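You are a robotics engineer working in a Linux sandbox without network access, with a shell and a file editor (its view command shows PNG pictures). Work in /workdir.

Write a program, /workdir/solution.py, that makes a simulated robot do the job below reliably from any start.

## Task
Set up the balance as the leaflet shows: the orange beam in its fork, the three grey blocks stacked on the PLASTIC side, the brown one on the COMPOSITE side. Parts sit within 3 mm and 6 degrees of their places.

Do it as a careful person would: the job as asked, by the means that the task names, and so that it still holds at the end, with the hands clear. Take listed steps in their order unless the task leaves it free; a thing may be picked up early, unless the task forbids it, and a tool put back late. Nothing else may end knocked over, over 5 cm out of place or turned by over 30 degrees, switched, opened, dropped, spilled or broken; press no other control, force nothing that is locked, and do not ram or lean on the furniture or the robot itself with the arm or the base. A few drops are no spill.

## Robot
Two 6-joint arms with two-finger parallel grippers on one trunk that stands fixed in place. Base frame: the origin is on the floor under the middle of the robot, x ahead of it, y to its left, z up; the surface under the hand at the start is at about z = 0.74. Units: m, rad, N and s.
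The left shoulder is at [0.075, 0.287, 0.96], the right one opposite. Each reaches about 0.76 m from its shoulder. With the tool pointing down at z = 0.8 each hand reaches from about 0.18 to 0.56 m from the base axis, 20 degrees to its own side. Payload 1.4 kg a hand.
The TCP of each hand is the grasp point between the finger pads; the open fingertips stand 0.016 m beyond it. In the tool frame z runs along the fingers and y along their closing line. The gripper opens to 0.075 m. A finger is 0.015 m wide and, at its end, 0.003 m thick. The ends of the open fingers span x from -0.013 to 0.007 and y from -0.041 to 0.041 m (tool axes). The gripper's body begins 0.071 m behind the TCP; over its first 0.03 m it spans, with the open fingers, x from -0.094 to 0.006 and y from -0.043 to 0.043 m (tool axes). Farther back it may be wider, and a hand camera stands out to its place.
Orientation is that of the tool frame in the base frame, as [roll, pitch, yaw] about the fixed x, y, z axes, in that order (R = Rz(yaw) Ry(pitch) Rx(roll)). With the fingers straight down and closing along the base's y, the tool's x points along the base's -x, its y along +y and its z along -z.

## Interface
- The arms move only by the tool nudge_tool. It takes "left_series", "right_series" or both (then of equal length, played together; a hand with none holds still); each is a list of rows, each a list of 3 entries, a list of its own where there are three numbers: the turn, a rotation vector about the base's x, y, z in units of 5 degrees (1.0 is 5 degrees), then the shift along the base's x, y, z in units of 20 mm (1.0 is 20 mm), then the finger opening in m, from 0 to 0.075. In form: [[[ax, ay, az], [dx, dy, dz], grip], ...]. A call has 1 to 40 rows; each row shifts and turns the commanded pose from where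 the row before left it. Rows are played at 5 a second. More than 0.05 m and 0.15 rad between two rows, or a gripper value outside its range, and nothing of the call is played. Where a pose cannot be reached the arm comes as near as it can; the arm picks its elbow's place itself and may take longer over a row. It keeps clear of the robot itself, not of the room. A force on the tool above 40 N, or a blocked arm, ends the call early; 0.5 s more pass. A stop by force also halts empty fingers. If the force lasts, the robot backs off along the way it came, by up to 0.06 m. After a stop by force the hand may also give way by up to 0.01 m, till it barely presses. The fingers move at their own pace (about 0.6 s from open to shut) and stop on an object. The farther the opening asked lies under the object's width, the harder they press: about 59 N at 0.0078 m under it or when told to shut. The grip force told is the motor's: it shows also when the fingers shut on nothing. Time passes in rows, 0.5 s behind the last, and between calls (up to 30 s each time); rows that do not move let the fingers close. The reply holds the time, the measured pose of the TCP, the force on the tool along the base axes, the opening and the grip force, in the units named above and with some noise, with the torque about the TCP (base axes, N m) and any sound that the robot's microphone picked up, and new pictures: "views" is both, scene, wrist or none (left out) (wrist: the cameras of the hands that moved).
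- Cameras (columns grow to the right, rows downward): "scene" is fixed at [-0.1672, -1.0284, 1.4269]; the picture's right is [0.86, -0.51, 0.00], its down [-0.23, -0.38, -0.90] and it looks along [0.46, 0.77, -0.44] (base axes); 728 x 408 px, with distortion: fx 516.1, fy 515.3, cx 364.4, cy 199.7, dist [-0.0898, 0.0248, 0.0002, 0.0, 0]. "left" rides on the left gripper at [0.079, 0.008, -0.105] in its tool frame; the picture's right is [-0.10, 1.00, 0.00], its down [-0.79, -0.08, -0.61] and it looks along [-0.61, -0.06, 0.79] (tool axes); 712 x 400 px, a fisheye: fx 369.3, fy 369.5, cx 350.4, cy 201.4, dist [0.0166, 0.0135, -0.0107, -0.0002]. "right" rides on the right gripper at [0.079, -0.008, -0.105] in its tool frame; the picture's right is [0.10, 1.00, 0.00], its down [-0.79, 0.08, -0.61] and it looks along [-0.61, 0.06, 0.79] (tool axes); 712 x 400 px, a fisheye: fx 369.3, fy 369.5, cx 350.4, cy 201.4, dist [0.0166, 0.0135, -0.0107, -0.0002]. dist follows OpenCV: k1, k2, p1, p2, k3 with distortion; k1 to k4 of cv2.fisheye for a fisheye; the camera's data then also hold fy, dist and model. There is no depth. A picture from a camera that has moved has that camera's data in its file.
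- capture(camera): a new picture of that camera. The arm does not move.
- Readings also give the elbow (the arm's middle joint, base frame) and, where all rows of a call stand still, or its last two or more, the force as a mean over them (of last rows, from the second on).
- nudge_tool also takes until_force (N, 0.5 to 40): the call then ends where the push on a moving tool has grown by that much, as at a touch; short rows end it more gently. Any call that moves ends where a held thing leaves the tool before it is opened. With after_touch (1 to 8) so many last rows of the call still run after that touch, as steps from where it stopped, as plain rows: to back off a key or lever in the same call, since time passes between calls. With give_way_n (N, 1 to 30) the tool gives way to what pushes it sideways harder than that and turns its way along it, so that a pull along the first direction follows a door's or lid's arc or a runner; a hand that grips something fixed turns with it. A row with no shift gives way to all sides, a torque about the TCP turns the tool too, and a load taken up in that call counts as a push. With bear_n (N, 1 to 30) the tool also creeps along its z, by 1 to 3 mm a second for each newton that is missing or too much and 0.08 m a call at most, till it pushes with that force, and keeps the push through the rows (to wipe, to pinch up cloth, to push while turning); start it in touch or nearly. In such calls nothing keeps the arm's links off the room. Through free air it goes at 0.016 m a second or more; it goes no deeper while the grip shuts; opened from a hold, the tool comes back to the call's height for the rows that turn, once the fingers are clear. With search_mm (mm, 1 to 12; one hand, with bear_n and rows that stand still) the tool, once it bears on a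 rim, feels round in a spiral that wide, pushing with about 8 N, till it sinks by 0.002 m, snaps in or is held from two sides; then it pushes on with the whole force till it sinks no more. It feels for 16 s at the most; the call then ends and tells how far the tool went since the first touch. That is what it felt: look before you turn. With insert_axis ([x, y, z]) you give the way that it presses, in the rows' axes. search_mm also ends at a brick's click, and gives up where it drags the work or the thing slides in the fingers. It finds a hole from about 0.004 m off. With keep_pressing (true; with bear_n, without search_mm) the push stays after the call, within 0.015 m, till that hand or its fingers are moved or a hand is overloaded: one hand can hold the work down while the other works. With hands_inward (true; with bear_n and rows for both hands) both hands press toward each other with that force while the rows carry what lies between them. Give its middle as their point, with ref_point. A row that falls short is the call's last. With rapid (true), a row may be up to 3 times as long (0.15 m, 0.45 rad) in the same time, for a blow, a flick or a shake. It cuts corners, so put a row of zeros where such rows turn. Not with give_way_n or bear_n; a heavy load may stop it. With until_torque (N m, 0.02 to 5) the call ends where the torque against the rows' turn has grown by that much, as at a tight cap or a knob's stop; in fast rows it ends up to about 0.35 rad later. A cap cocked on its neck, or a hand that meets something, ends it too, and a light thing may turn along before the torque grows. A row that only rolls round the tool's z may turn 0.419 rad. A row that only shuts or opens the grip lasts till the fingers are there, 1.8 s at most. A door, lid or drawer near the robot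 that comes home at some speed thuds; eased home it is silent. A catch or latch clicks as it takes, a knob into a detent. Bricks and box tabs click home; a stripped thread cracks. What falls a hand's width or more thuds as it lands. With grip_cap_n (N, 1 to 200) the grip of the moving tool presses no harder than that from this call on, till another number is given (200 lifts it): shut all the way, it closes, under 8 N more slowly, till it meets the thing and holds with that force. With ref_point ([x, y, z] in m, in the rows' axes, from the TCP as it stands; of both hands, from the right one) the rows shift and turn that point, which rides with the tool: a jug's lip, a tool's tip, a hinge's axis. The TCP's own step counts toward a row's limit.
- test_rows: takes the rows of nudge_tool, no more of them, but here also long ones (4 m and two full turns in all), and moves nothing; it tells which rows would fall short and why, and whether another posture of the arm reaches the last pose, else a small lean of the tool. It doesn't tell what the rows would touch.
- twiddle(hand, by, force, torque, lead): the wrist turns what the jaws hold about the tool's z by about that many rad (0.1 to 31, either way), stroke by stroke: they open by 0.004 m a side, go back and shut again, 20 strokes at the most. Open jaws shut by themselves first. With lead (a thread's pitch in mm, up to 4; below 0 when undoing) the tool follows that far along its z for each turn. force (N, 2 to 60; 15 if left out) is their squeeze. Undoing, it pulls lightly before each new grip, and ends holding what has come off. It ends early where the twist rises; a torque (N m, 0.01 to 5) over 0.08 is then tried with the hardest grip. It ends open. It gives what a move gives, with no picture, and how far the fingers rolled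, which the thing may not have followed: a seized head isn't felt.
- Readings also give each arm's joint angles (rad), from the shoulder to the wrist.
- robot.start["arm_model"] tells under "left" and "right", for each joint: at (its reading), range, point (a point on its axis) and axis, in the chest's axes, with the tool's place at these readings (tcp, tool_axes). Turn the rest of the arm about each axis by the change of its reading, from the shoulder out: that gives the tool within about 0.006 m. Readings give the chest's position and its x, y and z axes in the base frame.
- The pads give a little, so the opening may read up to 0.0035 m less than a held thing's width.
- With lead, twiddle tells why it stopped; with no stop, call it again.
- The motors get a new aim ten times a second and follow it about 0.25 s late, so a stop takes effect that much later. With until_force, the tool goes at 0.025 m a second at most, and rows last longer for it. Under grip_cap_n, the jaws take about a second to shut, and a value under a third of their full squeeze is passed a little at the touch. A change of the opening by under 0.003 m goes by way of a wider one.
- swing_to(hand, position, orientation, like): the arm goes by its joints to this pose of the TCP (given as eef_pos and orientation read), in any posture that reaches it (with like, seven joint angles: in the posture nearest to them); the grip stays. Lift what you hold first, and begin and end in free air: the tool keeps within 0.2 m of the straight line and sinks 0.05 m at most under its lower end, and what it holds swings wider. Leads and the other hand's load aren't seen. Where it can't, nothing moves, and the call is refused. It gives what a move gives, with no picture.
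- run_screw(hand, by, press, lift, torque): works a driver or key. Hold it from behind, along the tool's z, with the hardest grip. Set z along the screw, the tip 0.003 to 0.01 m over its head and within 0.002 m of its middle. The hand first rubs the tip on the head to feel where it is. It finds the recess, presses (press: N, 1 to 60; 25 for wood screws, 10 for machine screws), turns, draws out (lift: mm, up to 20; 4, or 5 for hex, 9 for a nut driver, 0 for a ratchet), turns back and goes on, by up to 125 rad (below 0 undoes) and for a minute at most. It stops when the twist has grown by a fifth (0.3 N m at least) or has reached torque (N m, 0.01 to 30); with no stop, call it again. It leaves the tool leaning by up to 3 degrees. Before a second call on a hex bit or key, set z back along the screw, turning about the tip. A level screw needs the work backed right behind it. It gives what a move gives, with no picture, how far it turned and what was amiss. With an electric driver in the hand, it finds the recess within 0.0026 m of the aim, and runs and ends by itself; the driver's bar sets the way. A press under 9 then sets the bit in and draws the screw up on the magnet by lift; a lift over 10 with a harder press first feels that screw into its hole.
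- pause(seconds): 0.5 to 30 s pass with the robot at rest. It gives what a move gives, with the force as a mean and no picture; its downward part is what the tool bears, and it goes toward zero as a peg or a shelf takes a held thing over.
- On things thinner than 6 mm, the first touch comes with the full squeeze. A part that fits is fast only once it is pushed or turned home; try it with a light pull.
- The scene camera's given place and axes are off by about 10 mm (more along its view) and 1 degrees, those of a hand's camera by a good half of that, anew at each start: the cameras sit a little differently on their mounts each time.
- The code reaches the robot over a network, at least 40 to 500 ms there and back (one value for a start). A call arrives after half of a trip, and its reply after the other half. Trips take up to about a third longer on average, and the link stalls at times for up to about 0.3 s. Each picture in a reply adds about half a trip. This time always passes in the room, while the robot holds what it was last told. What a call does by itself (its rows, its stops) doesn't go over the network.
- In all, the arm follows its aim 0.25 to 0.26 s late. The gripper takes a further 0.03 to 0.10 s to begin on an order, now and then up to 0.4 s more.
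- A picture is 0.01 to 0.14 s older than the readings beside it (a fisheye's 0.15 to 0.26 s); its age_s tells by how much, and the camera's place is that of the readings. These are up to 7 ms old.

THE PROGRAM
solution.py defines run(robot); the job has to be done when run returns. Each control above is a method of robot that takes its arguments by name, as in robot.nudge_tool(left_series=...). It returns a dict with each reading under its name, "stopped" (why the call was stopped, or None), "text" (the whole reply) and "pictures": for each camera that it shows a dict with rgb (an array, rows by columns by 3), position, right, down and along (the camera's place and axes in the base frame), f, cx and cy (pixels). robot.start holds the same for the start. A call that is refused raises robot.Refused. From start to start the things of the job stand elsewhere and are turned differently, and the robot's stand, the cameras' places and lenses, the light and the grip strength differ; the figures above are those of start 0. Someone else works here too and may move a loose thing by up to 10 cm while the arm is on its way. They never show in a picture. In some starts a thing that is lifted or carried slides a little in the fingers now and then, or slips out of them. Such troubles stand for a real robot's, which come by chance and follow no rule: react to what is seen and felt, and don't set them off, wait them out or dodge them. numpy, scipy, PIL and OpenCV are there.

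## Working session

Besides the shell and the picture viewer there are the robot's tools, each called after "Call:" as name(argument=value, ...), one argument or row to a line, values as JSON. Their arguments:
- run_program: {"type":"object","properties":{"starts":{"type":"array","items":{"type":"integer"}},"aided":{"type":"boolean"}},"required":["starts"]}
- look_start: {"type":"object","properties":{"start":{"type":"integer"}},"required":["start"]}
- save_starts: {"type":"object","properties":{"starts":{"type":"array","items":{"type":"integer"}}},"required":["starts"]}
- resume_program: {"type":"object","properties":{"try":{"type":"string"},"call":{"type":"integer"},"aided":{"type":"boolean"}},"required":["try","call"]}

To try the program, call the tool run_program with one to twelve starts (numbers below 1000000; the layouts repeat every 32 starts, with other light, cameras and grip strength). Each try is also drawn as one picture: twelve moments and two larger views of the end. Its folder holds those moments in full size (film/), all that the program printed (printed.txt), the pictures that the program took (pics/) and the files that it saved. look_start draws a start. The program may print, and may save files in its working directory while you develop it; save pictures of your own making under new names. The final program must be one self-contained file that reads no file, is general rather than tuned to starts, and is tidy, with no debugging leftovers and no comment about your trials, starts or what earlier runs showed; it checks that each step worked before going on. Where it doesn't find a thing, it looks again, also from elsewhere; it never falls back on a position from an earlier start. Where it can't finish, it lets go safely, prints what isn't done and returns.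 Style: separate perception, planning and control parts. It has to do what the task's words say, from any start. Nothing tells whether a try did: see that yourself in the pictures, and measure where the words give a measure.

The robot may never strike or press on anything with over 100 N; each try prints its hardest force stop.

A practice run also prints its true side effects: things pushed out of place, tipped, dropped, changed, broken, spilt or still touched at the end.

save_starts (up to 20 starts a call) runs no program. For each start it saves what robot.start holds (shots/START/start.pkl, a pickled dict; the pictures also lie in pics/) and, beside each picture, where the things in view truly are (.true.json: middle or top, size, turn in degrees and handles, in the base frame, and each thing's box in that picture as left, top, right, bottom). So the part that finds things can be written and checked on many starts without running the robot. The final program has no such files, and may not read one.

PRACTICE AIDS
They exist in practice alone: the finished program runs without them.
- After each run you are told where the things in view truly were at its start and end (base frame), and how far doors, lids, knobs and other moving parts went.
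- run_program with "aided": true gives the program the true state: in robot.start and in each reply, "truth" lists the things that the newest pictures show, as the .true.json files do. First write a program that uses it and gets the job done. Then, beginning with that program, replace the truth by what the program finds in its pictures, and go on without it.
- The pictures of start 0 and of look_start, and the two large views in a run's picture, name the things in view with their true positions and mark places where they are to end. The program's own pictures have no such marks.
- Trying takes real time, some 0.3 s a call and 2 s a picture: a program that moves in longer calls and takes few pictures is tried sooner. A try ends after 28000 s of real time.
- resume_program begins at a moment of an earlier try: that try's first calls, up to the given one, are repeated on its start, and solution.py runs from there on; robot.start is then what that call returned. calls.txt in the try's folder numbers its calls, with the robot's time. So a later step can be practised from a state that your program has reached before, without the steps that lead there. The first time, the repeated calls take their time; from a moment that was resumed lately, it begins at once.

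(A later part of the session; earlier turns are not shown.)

```bash
cd /workdir; ls -la . src dev runs; cat src/a_geometry.py
```

```text
.:
total 44
drwxr-xr-x  8 agent agent 4096 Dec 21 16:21 .
drwxr-xr-x 22 root  root  4096 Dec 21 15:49 ..
drwxr-xr-x  2 agent agent 4096 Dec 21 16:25 dev
drwxr-xr-x  2 agent agent 4096 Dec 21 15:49 pics
drwxr-xr-x  6 agent agent 4096 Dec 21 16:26 runs
drwxr-xr-x 34 agent agent 4096 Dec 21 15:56 shots
-rw-r--r--  1 agent agent 4766 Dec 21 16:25 solution.py
drwxr-xr-x  2 agent agent 4096 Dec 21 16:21 src
drwxr-xr-x  3 agent agent 4096 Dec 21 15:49 start0
-rw-r--r--  1 agent agent 1002 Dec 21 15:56 tab.py

dev:
total 93308
drwxr-xr-x 2 agent agent     4096 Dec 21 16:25 .
drwxr-xr-x 8 agent agent     4096 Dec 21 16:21 ..
-rw-r--r-- 1 agent agent     4721 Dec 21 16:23 ba.py
-rw-r--r-- 1 agent agent   573996 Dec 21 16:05 c1.pkl
-rw-r--r-- 1 agent agent     1357 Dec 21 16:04 c1.py
-rw-r--r-- 1 agent agent     2226 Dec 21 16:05 c2.py
-rw-r--r-- 1 agent agent 43296590 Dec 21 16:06 c2_False.pkl
-rw-r--r-- 1 agent agent 51556830 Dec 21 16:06 c2_True.pkl
-rw-r--r-- 1 agent agent     1436 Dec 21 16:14 c3.py
-rw-r--r-- 1 agent agent      582 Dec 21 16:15 c4.py
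-rw-r--r-- 1 agent agent     1233 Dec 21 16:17 c5.py
-rw-r--r-- 1 agent agent     1249 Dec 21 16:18 c6.py
-rw-r--r-- 1 agent agent      531 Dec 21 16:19 c7.py
-rw-r--r-- 1 agent agent     1067 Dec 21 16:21 c8.py
-rw-r--r-- 1 agent agent     4998 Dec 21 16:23 c9.pkl
-rw-r--r-- 1 agent agent     1249 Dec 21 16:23 c9.py
-rw-r--r-- 1 agent agent     1416 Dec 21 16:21 dbg.py
-rw-r--r-- 1 agent agent     1199 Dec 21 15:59 ex1.py
-rw-r--r-- 1 agent agent      703 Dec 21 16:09 ex2.py
-rw-r--r-- 1 agent agent     1644 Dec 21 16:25 ex3.py
-rw-r--r-- 1 agent agent     1298 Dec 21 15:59 ex_common.py
-rw-r--r-- 1 agent agent      431 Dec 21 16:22 fing.pkl
-rw-r--r-- 1 agent agent     6724 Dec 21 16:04 fit0.py
-rw-r--r-- 1 agent agent     1824 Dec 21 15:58 kin.py
-rw-r--r-- 1 agent agent      877 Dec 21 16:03 mont.py
-rw-r--r-- 1 agent agent      783 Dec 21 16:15 plot.py
-rw-r--r-- 1 agent agent      781 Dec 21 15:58 t1.py

runs:
total 24
drwxr-xr-x 6 agent agent 4096 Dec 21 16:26 .
drwxr-xr-x 8 agent agent 4096 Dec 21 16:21 ..
drwxr-xr-x 3 agent agent 4096 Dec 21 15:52 002_start1
drwxr-xr-x 4 agent agent 4096 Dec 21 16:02 004_start7
drwxr-xr-x 4 agent agent 4096 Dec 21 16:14 005_start7
drwxr-xr-x 4 agent agent 4096 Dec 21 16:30 006_start1

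src:
total 28
drwxr-xr-x 2 agent agent 4096 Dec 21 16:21 .
drwxr-xr-x 8 agent agent 4096 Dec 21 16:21 ..
-rw-r--r-- 1 agent agent 5399 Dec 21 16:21 a_geometry.py
-rw-r--r-- 1 agent agent 8266 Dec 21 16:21 b_camera.py
"""Sets up the balance: the beam in its fork, the brown block on the COMPOSITE tray, three grey ones on the PLASTIC tray."""
import itertools

import cv2
import numpy as np
from scipy.spatial.transform import Rotation

# ======================================================================================================================
# Geometry. Poses are 4 x 4 matrices in metres; shapes are written down in millimetres.
# ======================================================================================================================

MM = 1e-3
DEG = np.pi / 180


def turn(vector):
    return cv2.Rodrigues(np.asarray(vector, float))[0]


def turn_vector(matrix):
    return Rotation.from_matrix(matrix[:3, :3]).as_rotvec()


def pose(position=(0, 0, 0), rotation=None):
    result = np.eye(4)
    result[:3, 3] = position
    if rotation is not None:
        result[:3, :3] = rotation
    return result


def flat_pose(x, y, z, yaw):
    return pose((x, y, z), turn((0, 0, yaw)))


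def inverse(p):
    return pose(-p[:3, :3].T @ p[:3, 3], p[:3, :3].T)


def apply(p, points):
    return points @ p[:3, :3].T + p[:3, 3]


def shifted(p, offset):
    return pose(p[:3, 3] + offset, p[:3, :3])


def stepped(p, twist):
    """The pose shifted and turned along its own axes."""
    return p @ pose(twist[:3], turn(twist[3:]))


def twist_between(start, end):
    """The inverse of stepped."""
    change = inverse(start) @ end
    return np.r_[change[:3, 3], turn_vector(change)]


def blend(start, end, share):
    return stepped(start, share * twist_between(start, end))


def yaw_of(p):
    return np.arctan2(p[1, 0], p[0, 0])


def distance(a, b):
    return np.linalg.norm(a[:3, 3] - b[:3, 3])


def unit(vectors):
    return vectors / (np.linalg.norm(vectors, axis=-1, keepdims=True) + 1e-12)


def spread(shift_mm, turn_deg):
    """Standard deviations of a pose along and about its own axes."""
    return np.r_[np.broadcast_to(shift_mm, 3) * MM, np.broadcast_to(turn_deg, 3) * DEG]


class Solid:
    """A convex solid between two polygons. `look` tells how its edges show in a picture, None if they are not used."""

    def __init__(self, lower, upper, look):
        n = len(lower)
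        self.look = look
        self.corners = np.vstack([lower, upper]) * MM
        faces = [[i, (i + 1) % n, (i + 1) % n + n, i + n] for i in range(n)] + [list(range(n)), list(range(n, 2 * n))]
        normals, offsets = [], []
        for face in faces:
            ring = self.corners[face]
            normal = unit(np.cross(ring, np.roll(ring, 1, 0)).sum(0))
            normal *= np.sign(normal @ (ring.mean(0) - self.corners.mean(0)))
            normals.append(normal)
            offsets.append(normal @ ring.mean(0))
        self.normals, self.offsets = np.array(normals), np.array(offsets)
        self.edges = [edge for i in range(n) for j in [(i + 1) % n]
                      for edge in ((i, j, i, n), (i + n, j + n, i, n + 1), (j, j + n, i, j))]

    def gap(self, points):
        """How far the points lie outside (below zero: inside)."""
        return (points @ self.normals.T - self.offsets).max(1)

    def hides(self, eye, points, margin):
        """Whether the solid, grown by the margin, cuts the lines from the eye to the points."""
        rate = (points - eye) @ self.normals.T
        share = (self.offsets + margin - self.normals @ eye) / np.where(rate == 0, 1e-12, rate)
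        return np.where(rate < 0, share, 0).max(1) < np.minimum(np.where(rate < 0, 1, share).min(1), 1)


def prism(polygon, axis, low, high, look=None):
    return Solid(np.insert(np.array(polygon, float), axis, low, 1), np.insert(np.array(polygon, float), axis, high, 1), look)


def rectangle(xs, ys):
    return [(xs[0], ys[0]), (xs[1], ys[0]), (xs[1], ys[1]), (xs[0], ys[1])]


def box(xs, ys, zs, look=None):
    return prism(rectangle(xs, ys), 2, *zs, look)


def circle(x, y, radius):
    return [(x + radius * np.cos(a), y + radius * np.sin(a)) for a in np.arange(10) * np.pi / 5]


class Shape:
    """Solids, with points spaced along the outer edges of their union."""

    def __init__(self, solids, spacing=2.5 * MM):
        self.solids = solids
        rows = []
        for solid in solids:
            for i, j, a, b in solid.edges:
                span = solid.corners[j] - solid.corners[i]
                count = max(1, int(np.linalg.norm(span) / spacing))
                rows += [(solid.corners[i] + span * (k + 0.5) / count, unit(span), solid.normals[a], solid.normals[b],
                          solid.look or "") for k in range(count)]
        points, along, face_a, face_b, look = (np.array(column) for column in zip(*rows))
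        outer = np.all([self.gap(points + 0.1 * MM * way) > 0
                        for way in (face_a + face_b, face_a - face_b, face_b - face_a)], 0)
        self.points, self.along, self.face_a, self.face_b, self.look = (
            column[outer] for column in (points, along, face_a, face_b, look))
        self.corners = np.vstack([solid.corners for solid in solids])

    def gap(self, points):
        return np.min([solid.gap(points) for solid in self.solids], 0)

    def hides(self, eye, points, margin, look=None):
        hidden = np.zeros(len(points), bool)
        for solid in self.solids:
            if look in (None, solid.look):
                hidden |= solid.hides(eye, points, margin)
        return hidden
```

```bash
cd /workdir; cat src/b_camera.py; cat dev/kin.py; cat dev/ex_common.py
```

```text
# ======================================================================================================================
# Perception: fitting the known shapes to the edges in a hand camera's picture
# ======================================================================================================================

class View:
    """A fisheye picture with its lens model and the colour channels in which edges are sought."""

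    def __init__(self, picture):
        self.focal = np.array([picture["f"], picture["fy"]])
        self.centre = np.array([picture["cx"], picture["cy"]])
        self.lens = np.array(picture["dist"])
        self.rgb = cv2.GaussianBlur(picture["rgb"].astype(np.float32), (0, 0), 0.7)
        self.size = np.array(self.rgb.shape[1::-1])
        self.rgb *= 160 / max(np.percentile(self.rgb, 85), 30)

    def _stretch(self, angle):
        square = np.minimum(angle ** 2, 2.0)
        return 1 + square * np.polyval(self.lens[::-1], square)

    def project(self, points):
        radius = np.hypot(points[..., 0], points[..., 1]) + 1e-12
        angle = np.arctan2(radius, points[..., 2])
        return points[..., :2] * (angle * self._stretch(angle) / radius)[..., None] * self.focal + self.centre

    def rays(self, pixels):
        flat = (pixels - self.centre) / self.focal
        angle = bent = np.linalg.norm(flat, axis=-1)
        for _ in range(6):
            angle = bent / self._stretch(angle)
        return np.concatenate([unit(flat) * np.sin(angle)[..., None], np.cos(angle)[..., None]], -1)

    def contains(self, pixels, border=4):
        return ((pixels > border) & (pixels < self.size - 1 - border)).all(-1)

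    def colours(self, pixels):
        pixels = pixels.astype(np.float32)
        return cv2.remap(self.rgb, pixels[..., 0], pixels[..., 1], cv2.INTER_LINEAR, borderMode=cv2.BORDER_REPLICATE)


class Body:
    """A shape at a pose, with how sure that pose is. A body with no spread is not moved by a fit."""

    def __init__(self, shape, at, spread=None, carried=False, margin=1.0 * MM):
        self.shape, self.pose, self.prior, self.spread = shape, at, at, spread
        self.carried = carried  # its pose is given in the camera's frame
        self.margin = margin    # edges that pass this near its outline count as hidden
        self.seen = 0           # edge points in view after a fit
        self.match = 0.0        # the share of those that lie on an edge of the picture

    def in_camera(self, camera):
        return self.pose if self.carried else inverse(camera) @ self.pose


# The mix of red, green and blue that rises from the inside of an outline to its outside.
EDGE_MIX = {"orange": (-0.3, 0.5, 0.5), "dark": (0.4, 0.4, 0.2), "label": (-0.3, -0.4, -0.3)}


def visible_edges(view, body, bodies, camera):
    """The body's edge points that the picture should show, with their pixels and outward directions."""
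    shape, at = body.shape, body.in_camera(camera)
    eye = inverse(at)[:3, 3]
    sight = unit(eye - shape.points)
    facing = np.array([(sight * shape.face_a).sum(1), (sight * shape.face_b).sum(1)])
    outline = facing.min(0) < 0
    crease = (facing.min(0) > 0.12) & (shape.look == "block")
    usable = (shape.look != "") & (facing.max(0) > 0) & (outline | crease) & (np.abs((sight * shape.along).sum(1)) < 0.97)
    index = np.flatnonzero(usable & view.contains(view.project(apply(at, shape.points))))
    index = index[~shape.hides(eye, shape.points[index], -0.2 * MM)]
    for other in bodies:
        if other is not body and len(index):
            into_other = inverse(other.in_camera(camera))
            margin = other.margin if other.carried or body.carried else -0.2 * MM
            index = index[~other.shape.hides(into_other[:3, 3], apply(into_other @ at, shape.points[index]), margin)]
    points = shape.points[index]
    outward = unit(np.cross(shape.along[index], sight[index]))
    outward *= np.sign((outward * (shape.face_a + shape.face_b)[index]).sum(1))[:, None]
    against_itself = shape.hides(eye, eye + 3 * (points + 1.0 * MM * outward - eye), 0, look="orange")
    index, points, outward = index[~against_itself], points[~against_itself], outward[~against_itself]
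    pixels = view.project(apply(at, points))
    tangent = unit(view.project(apply(at, points + 0.1 * MM * shape.along[index])) - pixels)
    normal = tangent[:, ::-1] * (-1, 1)
    normal *= np.sign((normal * (view.project(apply(at, points + 0.1 * MM * outward)) - pixels)).sum(1))[:, None]
    return index, pixels, normal


def find_edges(view, looks, pixels, normals, reach):
    """Searches along each normal for the picture's edge: how far off it lies, and how much it counts."""
    offsets = np.arange(-reach - 1, reach + 1.01, 0.5)
    line = pixels[:, None] + offsets[None, :, None] * normals[:, None]
    profile = np.mean([view.colours(line + k * normals[:, None, ::-1] * (-1, 1)) for k in (-1, 0, 1)], 0)
    slope = (profile[:, 3:] - profile[:, :-3]) / 1.5
    rise = np.sqrt(slope.mean(2) ** 2 + 2 * (slope[..., 0] - slope[..., 2]) ** 2)
    for look, mix in EDGE_MIX.items():
        rise[looks == look] = slope[looks == look] @ np.float32(mix)
    offsets = (offsets[3:] + offsets[:-3]) / 2
    middle = rise[:, 1:-1]
    peak = (middle > rise[:, :-2]) & (middle >= rise[:, 2:]) & (middle > 1.5)
    merit = np.where(peak, np.sqrt(np.clip(middle, 0, 25)) * np.exp(-0.5 * (offsets[1:-1] / (0.6 * reach)) ** 2), 0)
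    best, rows = merit.argmax(1) + 1, np.arange(len(pixels))
    before, top, after = rise[rows, best - 1], rise[rows, best], rise[rows, best + 1]
    found = offsets[best] + 0.25 * np.clip((before - after) / np.minimum(before - 2 * top + after, -1e-6), -1, 1)
    return found, np.where(merit.max(1) > 0, np.clip(top / 8, 0, 1), 0)


def fit(view, camera, bodies, reaches):
    """Moves the camera (a Body without a shape) and the bodies till their edges lie on the picture's."""
    free = [item for item in [camera] + bodies if item.spread is not None]
    slots = {id(item): slice(6 * k, 6 * k + 6) for k, item in enumerate(free)}
    stiffness = np.concatenate([item.spread ** -2.0 for item in free])
    for reach in reaches:
        matches = []
        for body in bodies:
            body.seen, body.match = 0, 0.0
            if body.carried and body.spread is None:
                continue
            index, pixels, normals = visible_edges(view, body, bodies, camera.pose)
            if len(index):
                found, weights = find_edges(view, body.shape.look[index], pixels, normals, reach)
                matches.append((body, body.shape.points[index], pixels + found[:, None] * normals, normals, weights))
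        for _ in range(4):
            hessian = np.diag(stiffness)
            gradient = stiffness * np.concatenate([twist_between(item.prior, item.pose) for item in free])
            for body, points, targets, normals, weights in matches:
                at = body.in_camera(camera.pose)
                placed = apply(at, points)
                pixels = view.project(placed)
                miss = ((pixels - targets) * normals).sum(1)
                pull = np.stack([((view.project(placed + 1e-5 * axis) - pixels) * normals).sum(1) / 1e-5
                                 for axis in np.eye(3)], 1)
                jacobian = np.zeros((len(points), len(stiffness)))
                if id(body) in slots:
                    own = pull @ at[:3, :3]
                    jacobian[:, slots[id(body)]] = np.c_[own, np.cross(points, own)]
                if id(camera) in slots and not body.carried:
                    jacobian[:, slots[id(camera)]] = -np.c_[pull, np.cross(placed, pull)]
                trust = weights / (1 + (miss / (0.25 * reach)) ** 2) / max(1.0, 0.25 * reach) ** 2
                hessian += jacobian.T @ (jacobian * trust[:, None])
                gradient += jacobian.T @ (trust * miss)
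                body.seen, body.match = len(points), np.mean((weights > 0) & (np.abs(miss) < 1.0))
            change = -np.linalg.solve(hessian, gradient)
            for item in free:
                item.pose = stepped(item.pose, change[slots[id(item)]])
    covariance = np.linalg.inv(hessian)
    for item in free:
        item.covariance = covariance[slots[id(item)], slots[id(item)]]
import numpy as np
from scipy.spatial.transform import Rotation as Rot
def rotv(v): return Rot.from_rotvec(v).as_matrix()
def logm(R): return Rot.from_matrix(R).as_rotvec()
def Rz(a): return rotv([0,0,a])
def Ry(a): return rotv([0,a,0])
def Rx(a): return rotv([a,0,0])
def T(R=np.eye(3),p=(0,0,0)):
    M=np.eye(4);M[:3,:3]=R;M[:3,3]=p;return M
def inv(M): return T(M[:3,:3].T,-M[:3,:3].T@M[:3,3])
DOWN=np.diag([-1.,1,-1])
IDX=[0,1,3,4,5,6]
class Kin:
    def __init__(s,start,side):
        m=start['arm_model'][side]
        C=np.array(start['chest axes']).T; c=np.array(start['chest position'])
        s.q0=np.array(m['at'])[IDX]; s.rng=np.array(m['range'])[IDX]
        s.pt=np.array(m['point'])[IDX]@C.T+c; s.ax=np.array(m['axis'])[IDX]@C.T
        s.ax/=np.linalg.norm(s.ax,axis=1)[:,None]
        s.T0=T(Rot.from_matrix(C@np.array(m['tool_axes']).T).as_matrix(),C@np.array(m['tcp'])+c)
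    def fk(s,q,full=False):
        M=np.eye(4);P=[];A=[]
        for i in range(6):
            P.append(M[:3,:3]@s.pt[i]+M[:3,3]);A.append(M[:3,:3]@s.ax[i])
            R=rotv(s.ax[i]*(q[i]-s.q0[i]));M=M@T(R,s.pt[i]-R@s.pt[i])
        M=M@s.T0
        return (M,np.array(P),np.array(A)) if full else M
    def ik(s,G,q=None,margin=0.03):
        q=(s.q0 if q is None else q).copy()
        for it in range(60):
            M,P,A=s.fk(q,True)
            e=np.r_[G[:3,3]-M[:3,3],0.2*logm(G[:3,:3]@M[:3,:3].T)]
            if np.linalg.norm(e)<1e-4: break
            J=np.vstack([np.cross(A,M[:3,3]-P).T,0.2*A.T])
            d=J.T@np.linalg.solve(J@J.T+1e-4*np.eye(6),e)
            d*=min(1,0.4/np.abs(d).max())
            q=np.clip(q+d,s.rng[:,0]+margin,s.rng[:,1]-margin)
        return q,np.linalg.norm(e)
def tool(p,yaw=0,tilt=0,roll=0):
    return T(Rz(np.radians(yaw))@Ry(-np.radians(tilt))@Rx(np.radians(roll))@DOWN,p)
import pickle,cv2
LOG=[]
def pose_of(r,side):
    return T(Rot.from_euler('xyz',r[side+'_orientation']).as_matrix(),r[side+'_eef_pos'])
class Arm:
    def __init__(s,robot,side):
        s.robot=robot;s.side=side;s.K=Kin(robot.start,side);s.cmd=pose_of(robot.start,side);s.grip=0.075;s.r=robot.start
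    def rows(s,G,step=0.04,astep=0.12):
        dp=G[:3,3]-s.cmd[:3,3];dr=logm(G[:3,:3]@s.cmd[:3,:3].T)
        n=int(max(1,np.ceil(np.linalg.norm(dp)/step),np.ceil(np.linalg.norm(dr)/astep)))
        s.cmd=G.copy()
        return [[list(np.degrees(dr)/5/n),list(dp/0.02/n),s.grip]]*n
    def go(s,*Gs,views='none',still=1,step=0.04,**kw):
        rows=[]
        for G in Gs: rows+=s.rows(G,step)
        rows+=[[[0,0,0],[0,0,0],s.grip]]*still
        while rows:
            last=len(rows)<=40
            r=s.robot.nudge_tool(**{s.side+'_series':rows[:40]},views=views if last else 'none',**kw);rows=rows[40:]
        s.r=r;M=pose_of(r,s.side)
        print(s.side,'t',r['time_s'],'err mm',np.round((M[:3,3]-s.cmd[:3,3])*1e3,1),'deg',np.round(np.degrees(logm(M[:3,:3]@s.cmd[:3,:3].T)),1),'F',r[s.side+'_wrist_force'],'w',r[s.side+'_width'],r['stopped'])
        if views!='none': LOG.append(dict(r,cmd=s.cmd.copy(),side=s.side))
        return r
def dump(name): pickle.dump(LOG,open(name,'wb'))
```

```bash
cd /workdir; cat dev/ba.py; cat dev/dbg.py; cat dev/ex3.py; cat tab.py
```

```text
from dbg import *
G=load('a_geometry.py','b_camera.py');globals().update(G)
def dshape(fn,p,k,S):
    # displacement of each edge point for a parameter change: via the corners of its edge
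    S2=fn(dict(p,**{k:p[k]+0.01}),True);D=np.zeros_like(S.points);done=np.zeros(len(D),bool)
    for a,b in zip(S.solids,S2):
        for i,j,_,_ in a.edges:
            span=a.corners[j]-a.corners[i];t=(S.points-a.corners[i])@span/(span@span)
            on=(np.linalg.norm(S.points-a.corners[i]-t[:,None]*span,axis=1)<1e-7)&(t>0)&(t<1)&~done
            D[on]=(np.outer(1-t[on],b.corners[i]-a.corners[i])+np.outer(t[on],b.corners[j]-a.corners[j]))/0.01;done|=on
    return D
def ba(fn,p,fixed,views,Rs,prior=None):
    keys=[k for k in p if k not in fixed];p=dict(p);p0=dict(p)
    for R in Rs:
        S=fn(p);dS=[dshape(fn,p,k,S) for k in keys]
        nk=len(keys);H=np.zeros((nk+6*len(views),)*2);b=np.zeros(len(H));res=[]
        for vi,V in enumerate(views):
            view,M,occ=V[:3];B=Body(S,M,carried=True);idx,u,n=visible_edges(view,B,[B]+occ,np.eye(4))
            fnd,w=find_edges(view,S.look[idx],u,n,R);q=u+fnd[:,None]*n;P=S.points[idx]
            f=lambda M,P:((view.project(apply(M,P))-q)*n).sum(1)
            r=f(M,P);J=np.zeros((len(r),len(H)))
            for k,d in enumerate(dS): J[:,k]=(f(M,P+d[idx]*0.01)-r)/0.01
            for k,e in enumerate(np.eye(6)): J[:,nk+6*vi+k]=(f(stepped(M,e*1e-5),P)-r)/1e-5
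            res+=list(r[w>0]);w=w/(1+(r/(R*0.25))**2);H+=J.T@(J*w[:,None]);b+=J.T@(w*r)
            if prior is not None:
                sl=slice(nk+6*vi,nk+6*vi+6);Jp=np.array([(twist_between(inverse(V[3]),inverse(stepped(M,e*1e-5)))-twist_between(inverse(V[3]),inverse(M)))/1e-5 for e in np.eye(6)]).T/prior[:,None]
                H[sl,sl]+=Jp.T@Jp;b[sl]+=Jp.T@(twist_between(inverse(V[3]),inverse(M))/prior)
        H+=np.eye(len(H))*0.3;b[:nk]+=0.3*np.array([p[k]-p0[k] for k in keys]);d=-np.linalg.solve(H,b)*1.2
        for k,x in zip(keys,d): p[k]+=x
        for vi,V in enumerate(views): V[1]=stepped(V[1],d[nk+6*vi:nk+6*vi+6])
        print(R,round(np.median(np.abs(res)),3),end='; ')
    print();print({k:round(float(x),2) for k,x in p.items()})
    return p
def fingers(p,raw=False,w=75):
    S=[]
    lv=[(p['z0'],-3.5,p['x0'],p['i0'],p['t0']),(p['z1'],p['f1'],p['x1'],p['i1'],p['t1']),(p['z2'],p['f2'],p['x2'],p['i2'],p['t2']),(p['z3'],-65,p['x3'],0,p['t3'])]
    for s in(1,-1):
        for a,b in zip(lv,lv[1:]):
            S.append(Solid(*[[(x,y,l[0]) for x,y in rectangle((l[1],l[2]),(s*(w/2+l[3]),s*(w/2+l[4])))] for l in(a,b)],'dark'))
        S.append(box((-94,7),(s*w/2,s*(w/2+25)),(-69,p['z3'])))
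    S.append(box((-85,6),(-43,43),(-90,-69)))
    return S if raw else Shape(S)
FING=dict(z0=16,x0=7,i0=0,t0=2,z1=-9,f1=-24,x1=7,i1=0,t1=7,z2=-35,f2=-50,x2=7,i2=0,t2=17.3,z3=-52,x3=7,t3=24)
FING=dict(z0=16,x0=5.5,i0=0,t0=3,z1=-9.75,f1=-28.6,x1=4.9,i1=0.7,t1=7.9,z2=-35,f2=-55.1,x2=5.1,i2=3.3,t2=18.2,z3=-52,x3=5.6,t3=24.6)
def beam(p,raw=False):
    o='orange'
    S=[box((-p['bx'],p['bx']),(-p['by'],p['by']),(p['bz0'],p['bz1']),o),prism(circle(0,p['pz'],4),1,-21,21)]
    for s in(1,-1):
        x0,x1,y,t,h,f=p['tx0'],p['tx1'],p['ty'],2.5,p['th'],3
        S+=[box((s*p['lx0'],s*p['lx1']),(-p['ly'],p['ly']),(p['fz'],p['bz0']),o),box((s*p['fx0'],s*x0),(-p['fy'],p['fy']),(0,p['fz']),o),box((s*x0,s*x1),(-y,y),(0,h),o)]
    return S if raw else Shape(S)
BEAM=dict(bx=87.5,by=5,bz0=63,bz1=83,pz=73,tx0=100.4,tx1=151.5,ty=49,th=9.5,lx0=75.5,lx1=87.5,ly=4.6,fz=3,fx0=76,fy=11.5)
def stand(p,raw=False):
    S=[box((-p['X'],p['X']),(-p['Y'],p['Y']),(0,p['Z']),'dark')]
    for s in(1,-1):
        a,b=s*p['g'],s*p['o']
        S+=[prism([(-p['w0'],p['Z']),(p['w0'],p['Z']),(p['w1'],p['z1']),(-p['w1'],p['z1'])],1,a,b,'steel')]
        for u in(1,-1): S+=[prism([(u*p['n0'],p['z1']),(u*p['w1'],p['z1']),(u*p['w2'],p['z2']),(u*p['n2'],p['z2']),(u*p['n0'],p['zn'])],1,a,b,'steel')]
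        S+=[prism(circle(s*p['kx'],0,p['kr']),2,p['Z'],p['kz'],'dark')]
    for k in 'ab': S+=[box((p[k+'0'],p[k+'1']),(p[k+'2'],p[k+'3']),(p['Z'],p['Z']+0.3),'label')]
    return S if raw else Shape(S)
STAND=dict(X=160,Y=55,Z=8,g=8,o=16,w0=26,w1=14,z1=93.4,w2=14,z2=111.5,n2=9.3,n0=4.6,zn=101.4,kx=125,kr=7.5,kz=14,a0=-96,a1=-33,a2=-50,a3=-33,b0=33,b1=96,b2=-50,b3=-33)
def mount(pics,side,r):
    S=fingers(FING);M0=inverse(campose(pics[0]))@toolpose(r,side);v=View(pics[0]);best=None
    for dy in(-8,0,8):
        for dx in(-8,0,8):
            B=Body(S,np.eye(4));cam=Body(None,inverse(M0),spread((3,3,6),0.4));cam.pose=stepped(cam.pose,np.r_[dx,dy,0,0,0,0]*MM)
            fit(v,cam,[B],(16,10,6,4,3,2))
            if best is None or B.match>best[0]: best=B.match,cam.pose
    return best[1]
import sys,pickle,glob,os
sys.path.insert(0,'/workdir/dev')
from mont import mont
def load(*names):
    g={}
    exec(compile(''.join(open(f'/workdir/src/{n}').read() for n in names),'lib','exec'),g);return g
import numpy as np,cv2
def overlay(G,view,camera,bodies,z=3,crop=None,gamma=0.8,reach=2):
    im=cv2.resize(np.clip(255*(view.rgb.clip(0)/255.)**gamma,0,255).astype(np.uint8),None,fx=z,fy=z,interpolation=cv2.INTER_CUBIC);U=[]
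    for b in bodies:
        idx,u,n=G['visible_edges'](view,b,bodies,camera)
        if not len(idx): continue
        f,w=G['find_edges'](view,b.shape.look[idx],u,n,reach)
        u=(u+.5)*z-.5
        if crop is b or (isinstance(crop,list) and b in crop): U.append(u)
        for p,ok in zip(u,(w>0)&(np.abs(f)<1)): cv2.circle(im,(int(p[0]*16),int(p[1]*16)),int(6+3*z),(0,255,0) if ok else (255,0,255),-1,cv2.LINE_AA,4)
    if U:
        U=np.vstack(U);a=np.maximum(U.min(0)-20,0).astype(int);b=(U.max(0)+20).astype(int);im=im[a[1]:b[1],a[0]:b[0]]
    return im[::-1,::-1]
def campose(pic):
    from scipy.spatial.transform import Rotation
    M=np.eye(4);M[:3,:3]=Rotation.from_matrix(np.array([pic['right'],pic['down'],pic['along']]).T).as_matrix();M[:3,3]=pic['position'];return M
def toolpose(r,side):
    from scipy.spatial.transform import Rotation
    M=np.eye(4);M[:3,:3]=Rotation.from_euler('xyz',r[side+'_orientation']).as_matrix();M[:3,3]=r[side+'_eef_pos'];return M
def run(robot):
    L=Arm(robot,'left');K=L.K;rng=np.random.default_rng(0);OUT=[]
    L.go(tool([0.40,0.2,0.92],0,35))
    def rowsq(qs):
        rows=[]
        for q in qs: rows+=L.rows(K.fk(q))
        return rows
    for P in([0.59,0.167,0.82],):
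        G=tool(P,0,35);L.go(G);q0=K.ik(G)[0];dn=K.ik(tool(np.array(P)-[0,0,0.005],0,35),q0)[0]-q0;print(q0,dn)
        s=np.where(np.abs(dn)>1e-3,np.sign(dn),1);A=np.array([30,50,45,45,40,40])*1e-3
        for name,prof in[('fast',[1,1,0,0]),('mid',[1,1,.5,.25,0,0]),('slow',[1,1,.4,.3,.2,.15,.1,.05,0,0]),('dither',[1,1,-.7,-.7,.5,.5,-.42,-.42,.35,.35,-.28,-.28,.22,.22,-.16,-.16,.1,0,0])]:
            E=[]
            for k in range(12):
                G2=G@T(rotv(rng.normal(0,0.004,3)),rng.normal(0,0.001,3));q=K.ik(G2,q0)[0]
                r=robot.nudge_tool(left_series=rowsq([q-s*A*a for a in prof]),views='wrist' if k<6 else 'none');M=pose_of(r,'left')
                OUT.append(dict(r,cmd=L.cmd.copy(),side='left',name=name))
                E.append(np.r_[(M[:3,3]-L.cmd[:3,3])*1e3,(q-K.ik(M,q)[0])*1e3])
            print(name,'mean',np.round(np.mean(E,0),1),'std',np.round(np.std(E,0),2))
        for rep in range(3):
            r=robot.nudge_tool(left_series=rowsq([q0-s*A*a for a in [1,1,.5,.25,0,0]]),views='none');M0=pose_of(r,'left');E=[]
            for k in range(1,7):
                r=robot.nudge_tool(left_series=rowsq([K.ik(tool(np.array(P)-[0,0,0.001*(rep+1)*k],0,35),q0)[0]]*2),views='none');E.append((pose_of(r,'left')[:3,3]-M0[:3,3])*1e3)
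            print(np.round(E,1).tolist())
    L.go(tool([0.40,0.2,0.92],0,35))
    pickle.dump(OUT,open('ex3.pkl','wb'))
import json,pickle,glob,numpy as np,cv2
for s in range(32):
    T={}
    for c in ['scene','left','right']:
        for t in json.load(open(f'shots/{s}/pics/000_{c}.true.json'))['things']:
            T[(t['name'],tuple(t['centre']))]=t
    d=pickle.load(open(f'shots/{s}/start.pkl','rb'))
    print(s,d['left_eef_pos'],d['right_eef_pos'],d['pictures']['scene']['position'],d['chest position'], d['pictures']['left']['f'],d['pictures']['left']['rgb'].shape)
    print('   ',' | '.join(f"{k[0].split()[-1][:5] if 'block' not in k[0] else k[0][:4]} {t['centre'][0]:.3f},{t['centre'][1]:.3f},{t.get('yaw',999):.0f}" for k,t in sorted(T.items())))
    print('   ',set((k[0][-5:],tuple(t['size']),t['centre'][2]) for k,t in T.items())) if s<3 else None
for c in ['scene','left','right']:
  for g in range(2):
    ims=[cv2.resize(cv2.imread(f'shots/{s}/pics/000_{c}.png'),(500,281)) for s in range(g*16,g*16+16)]
    cv2.imwrite(f'/tmp/m_{c}{g}.png',np.vstack([np.hstack(ims[i*4:i*4+4]) for i in range(4)]))
```

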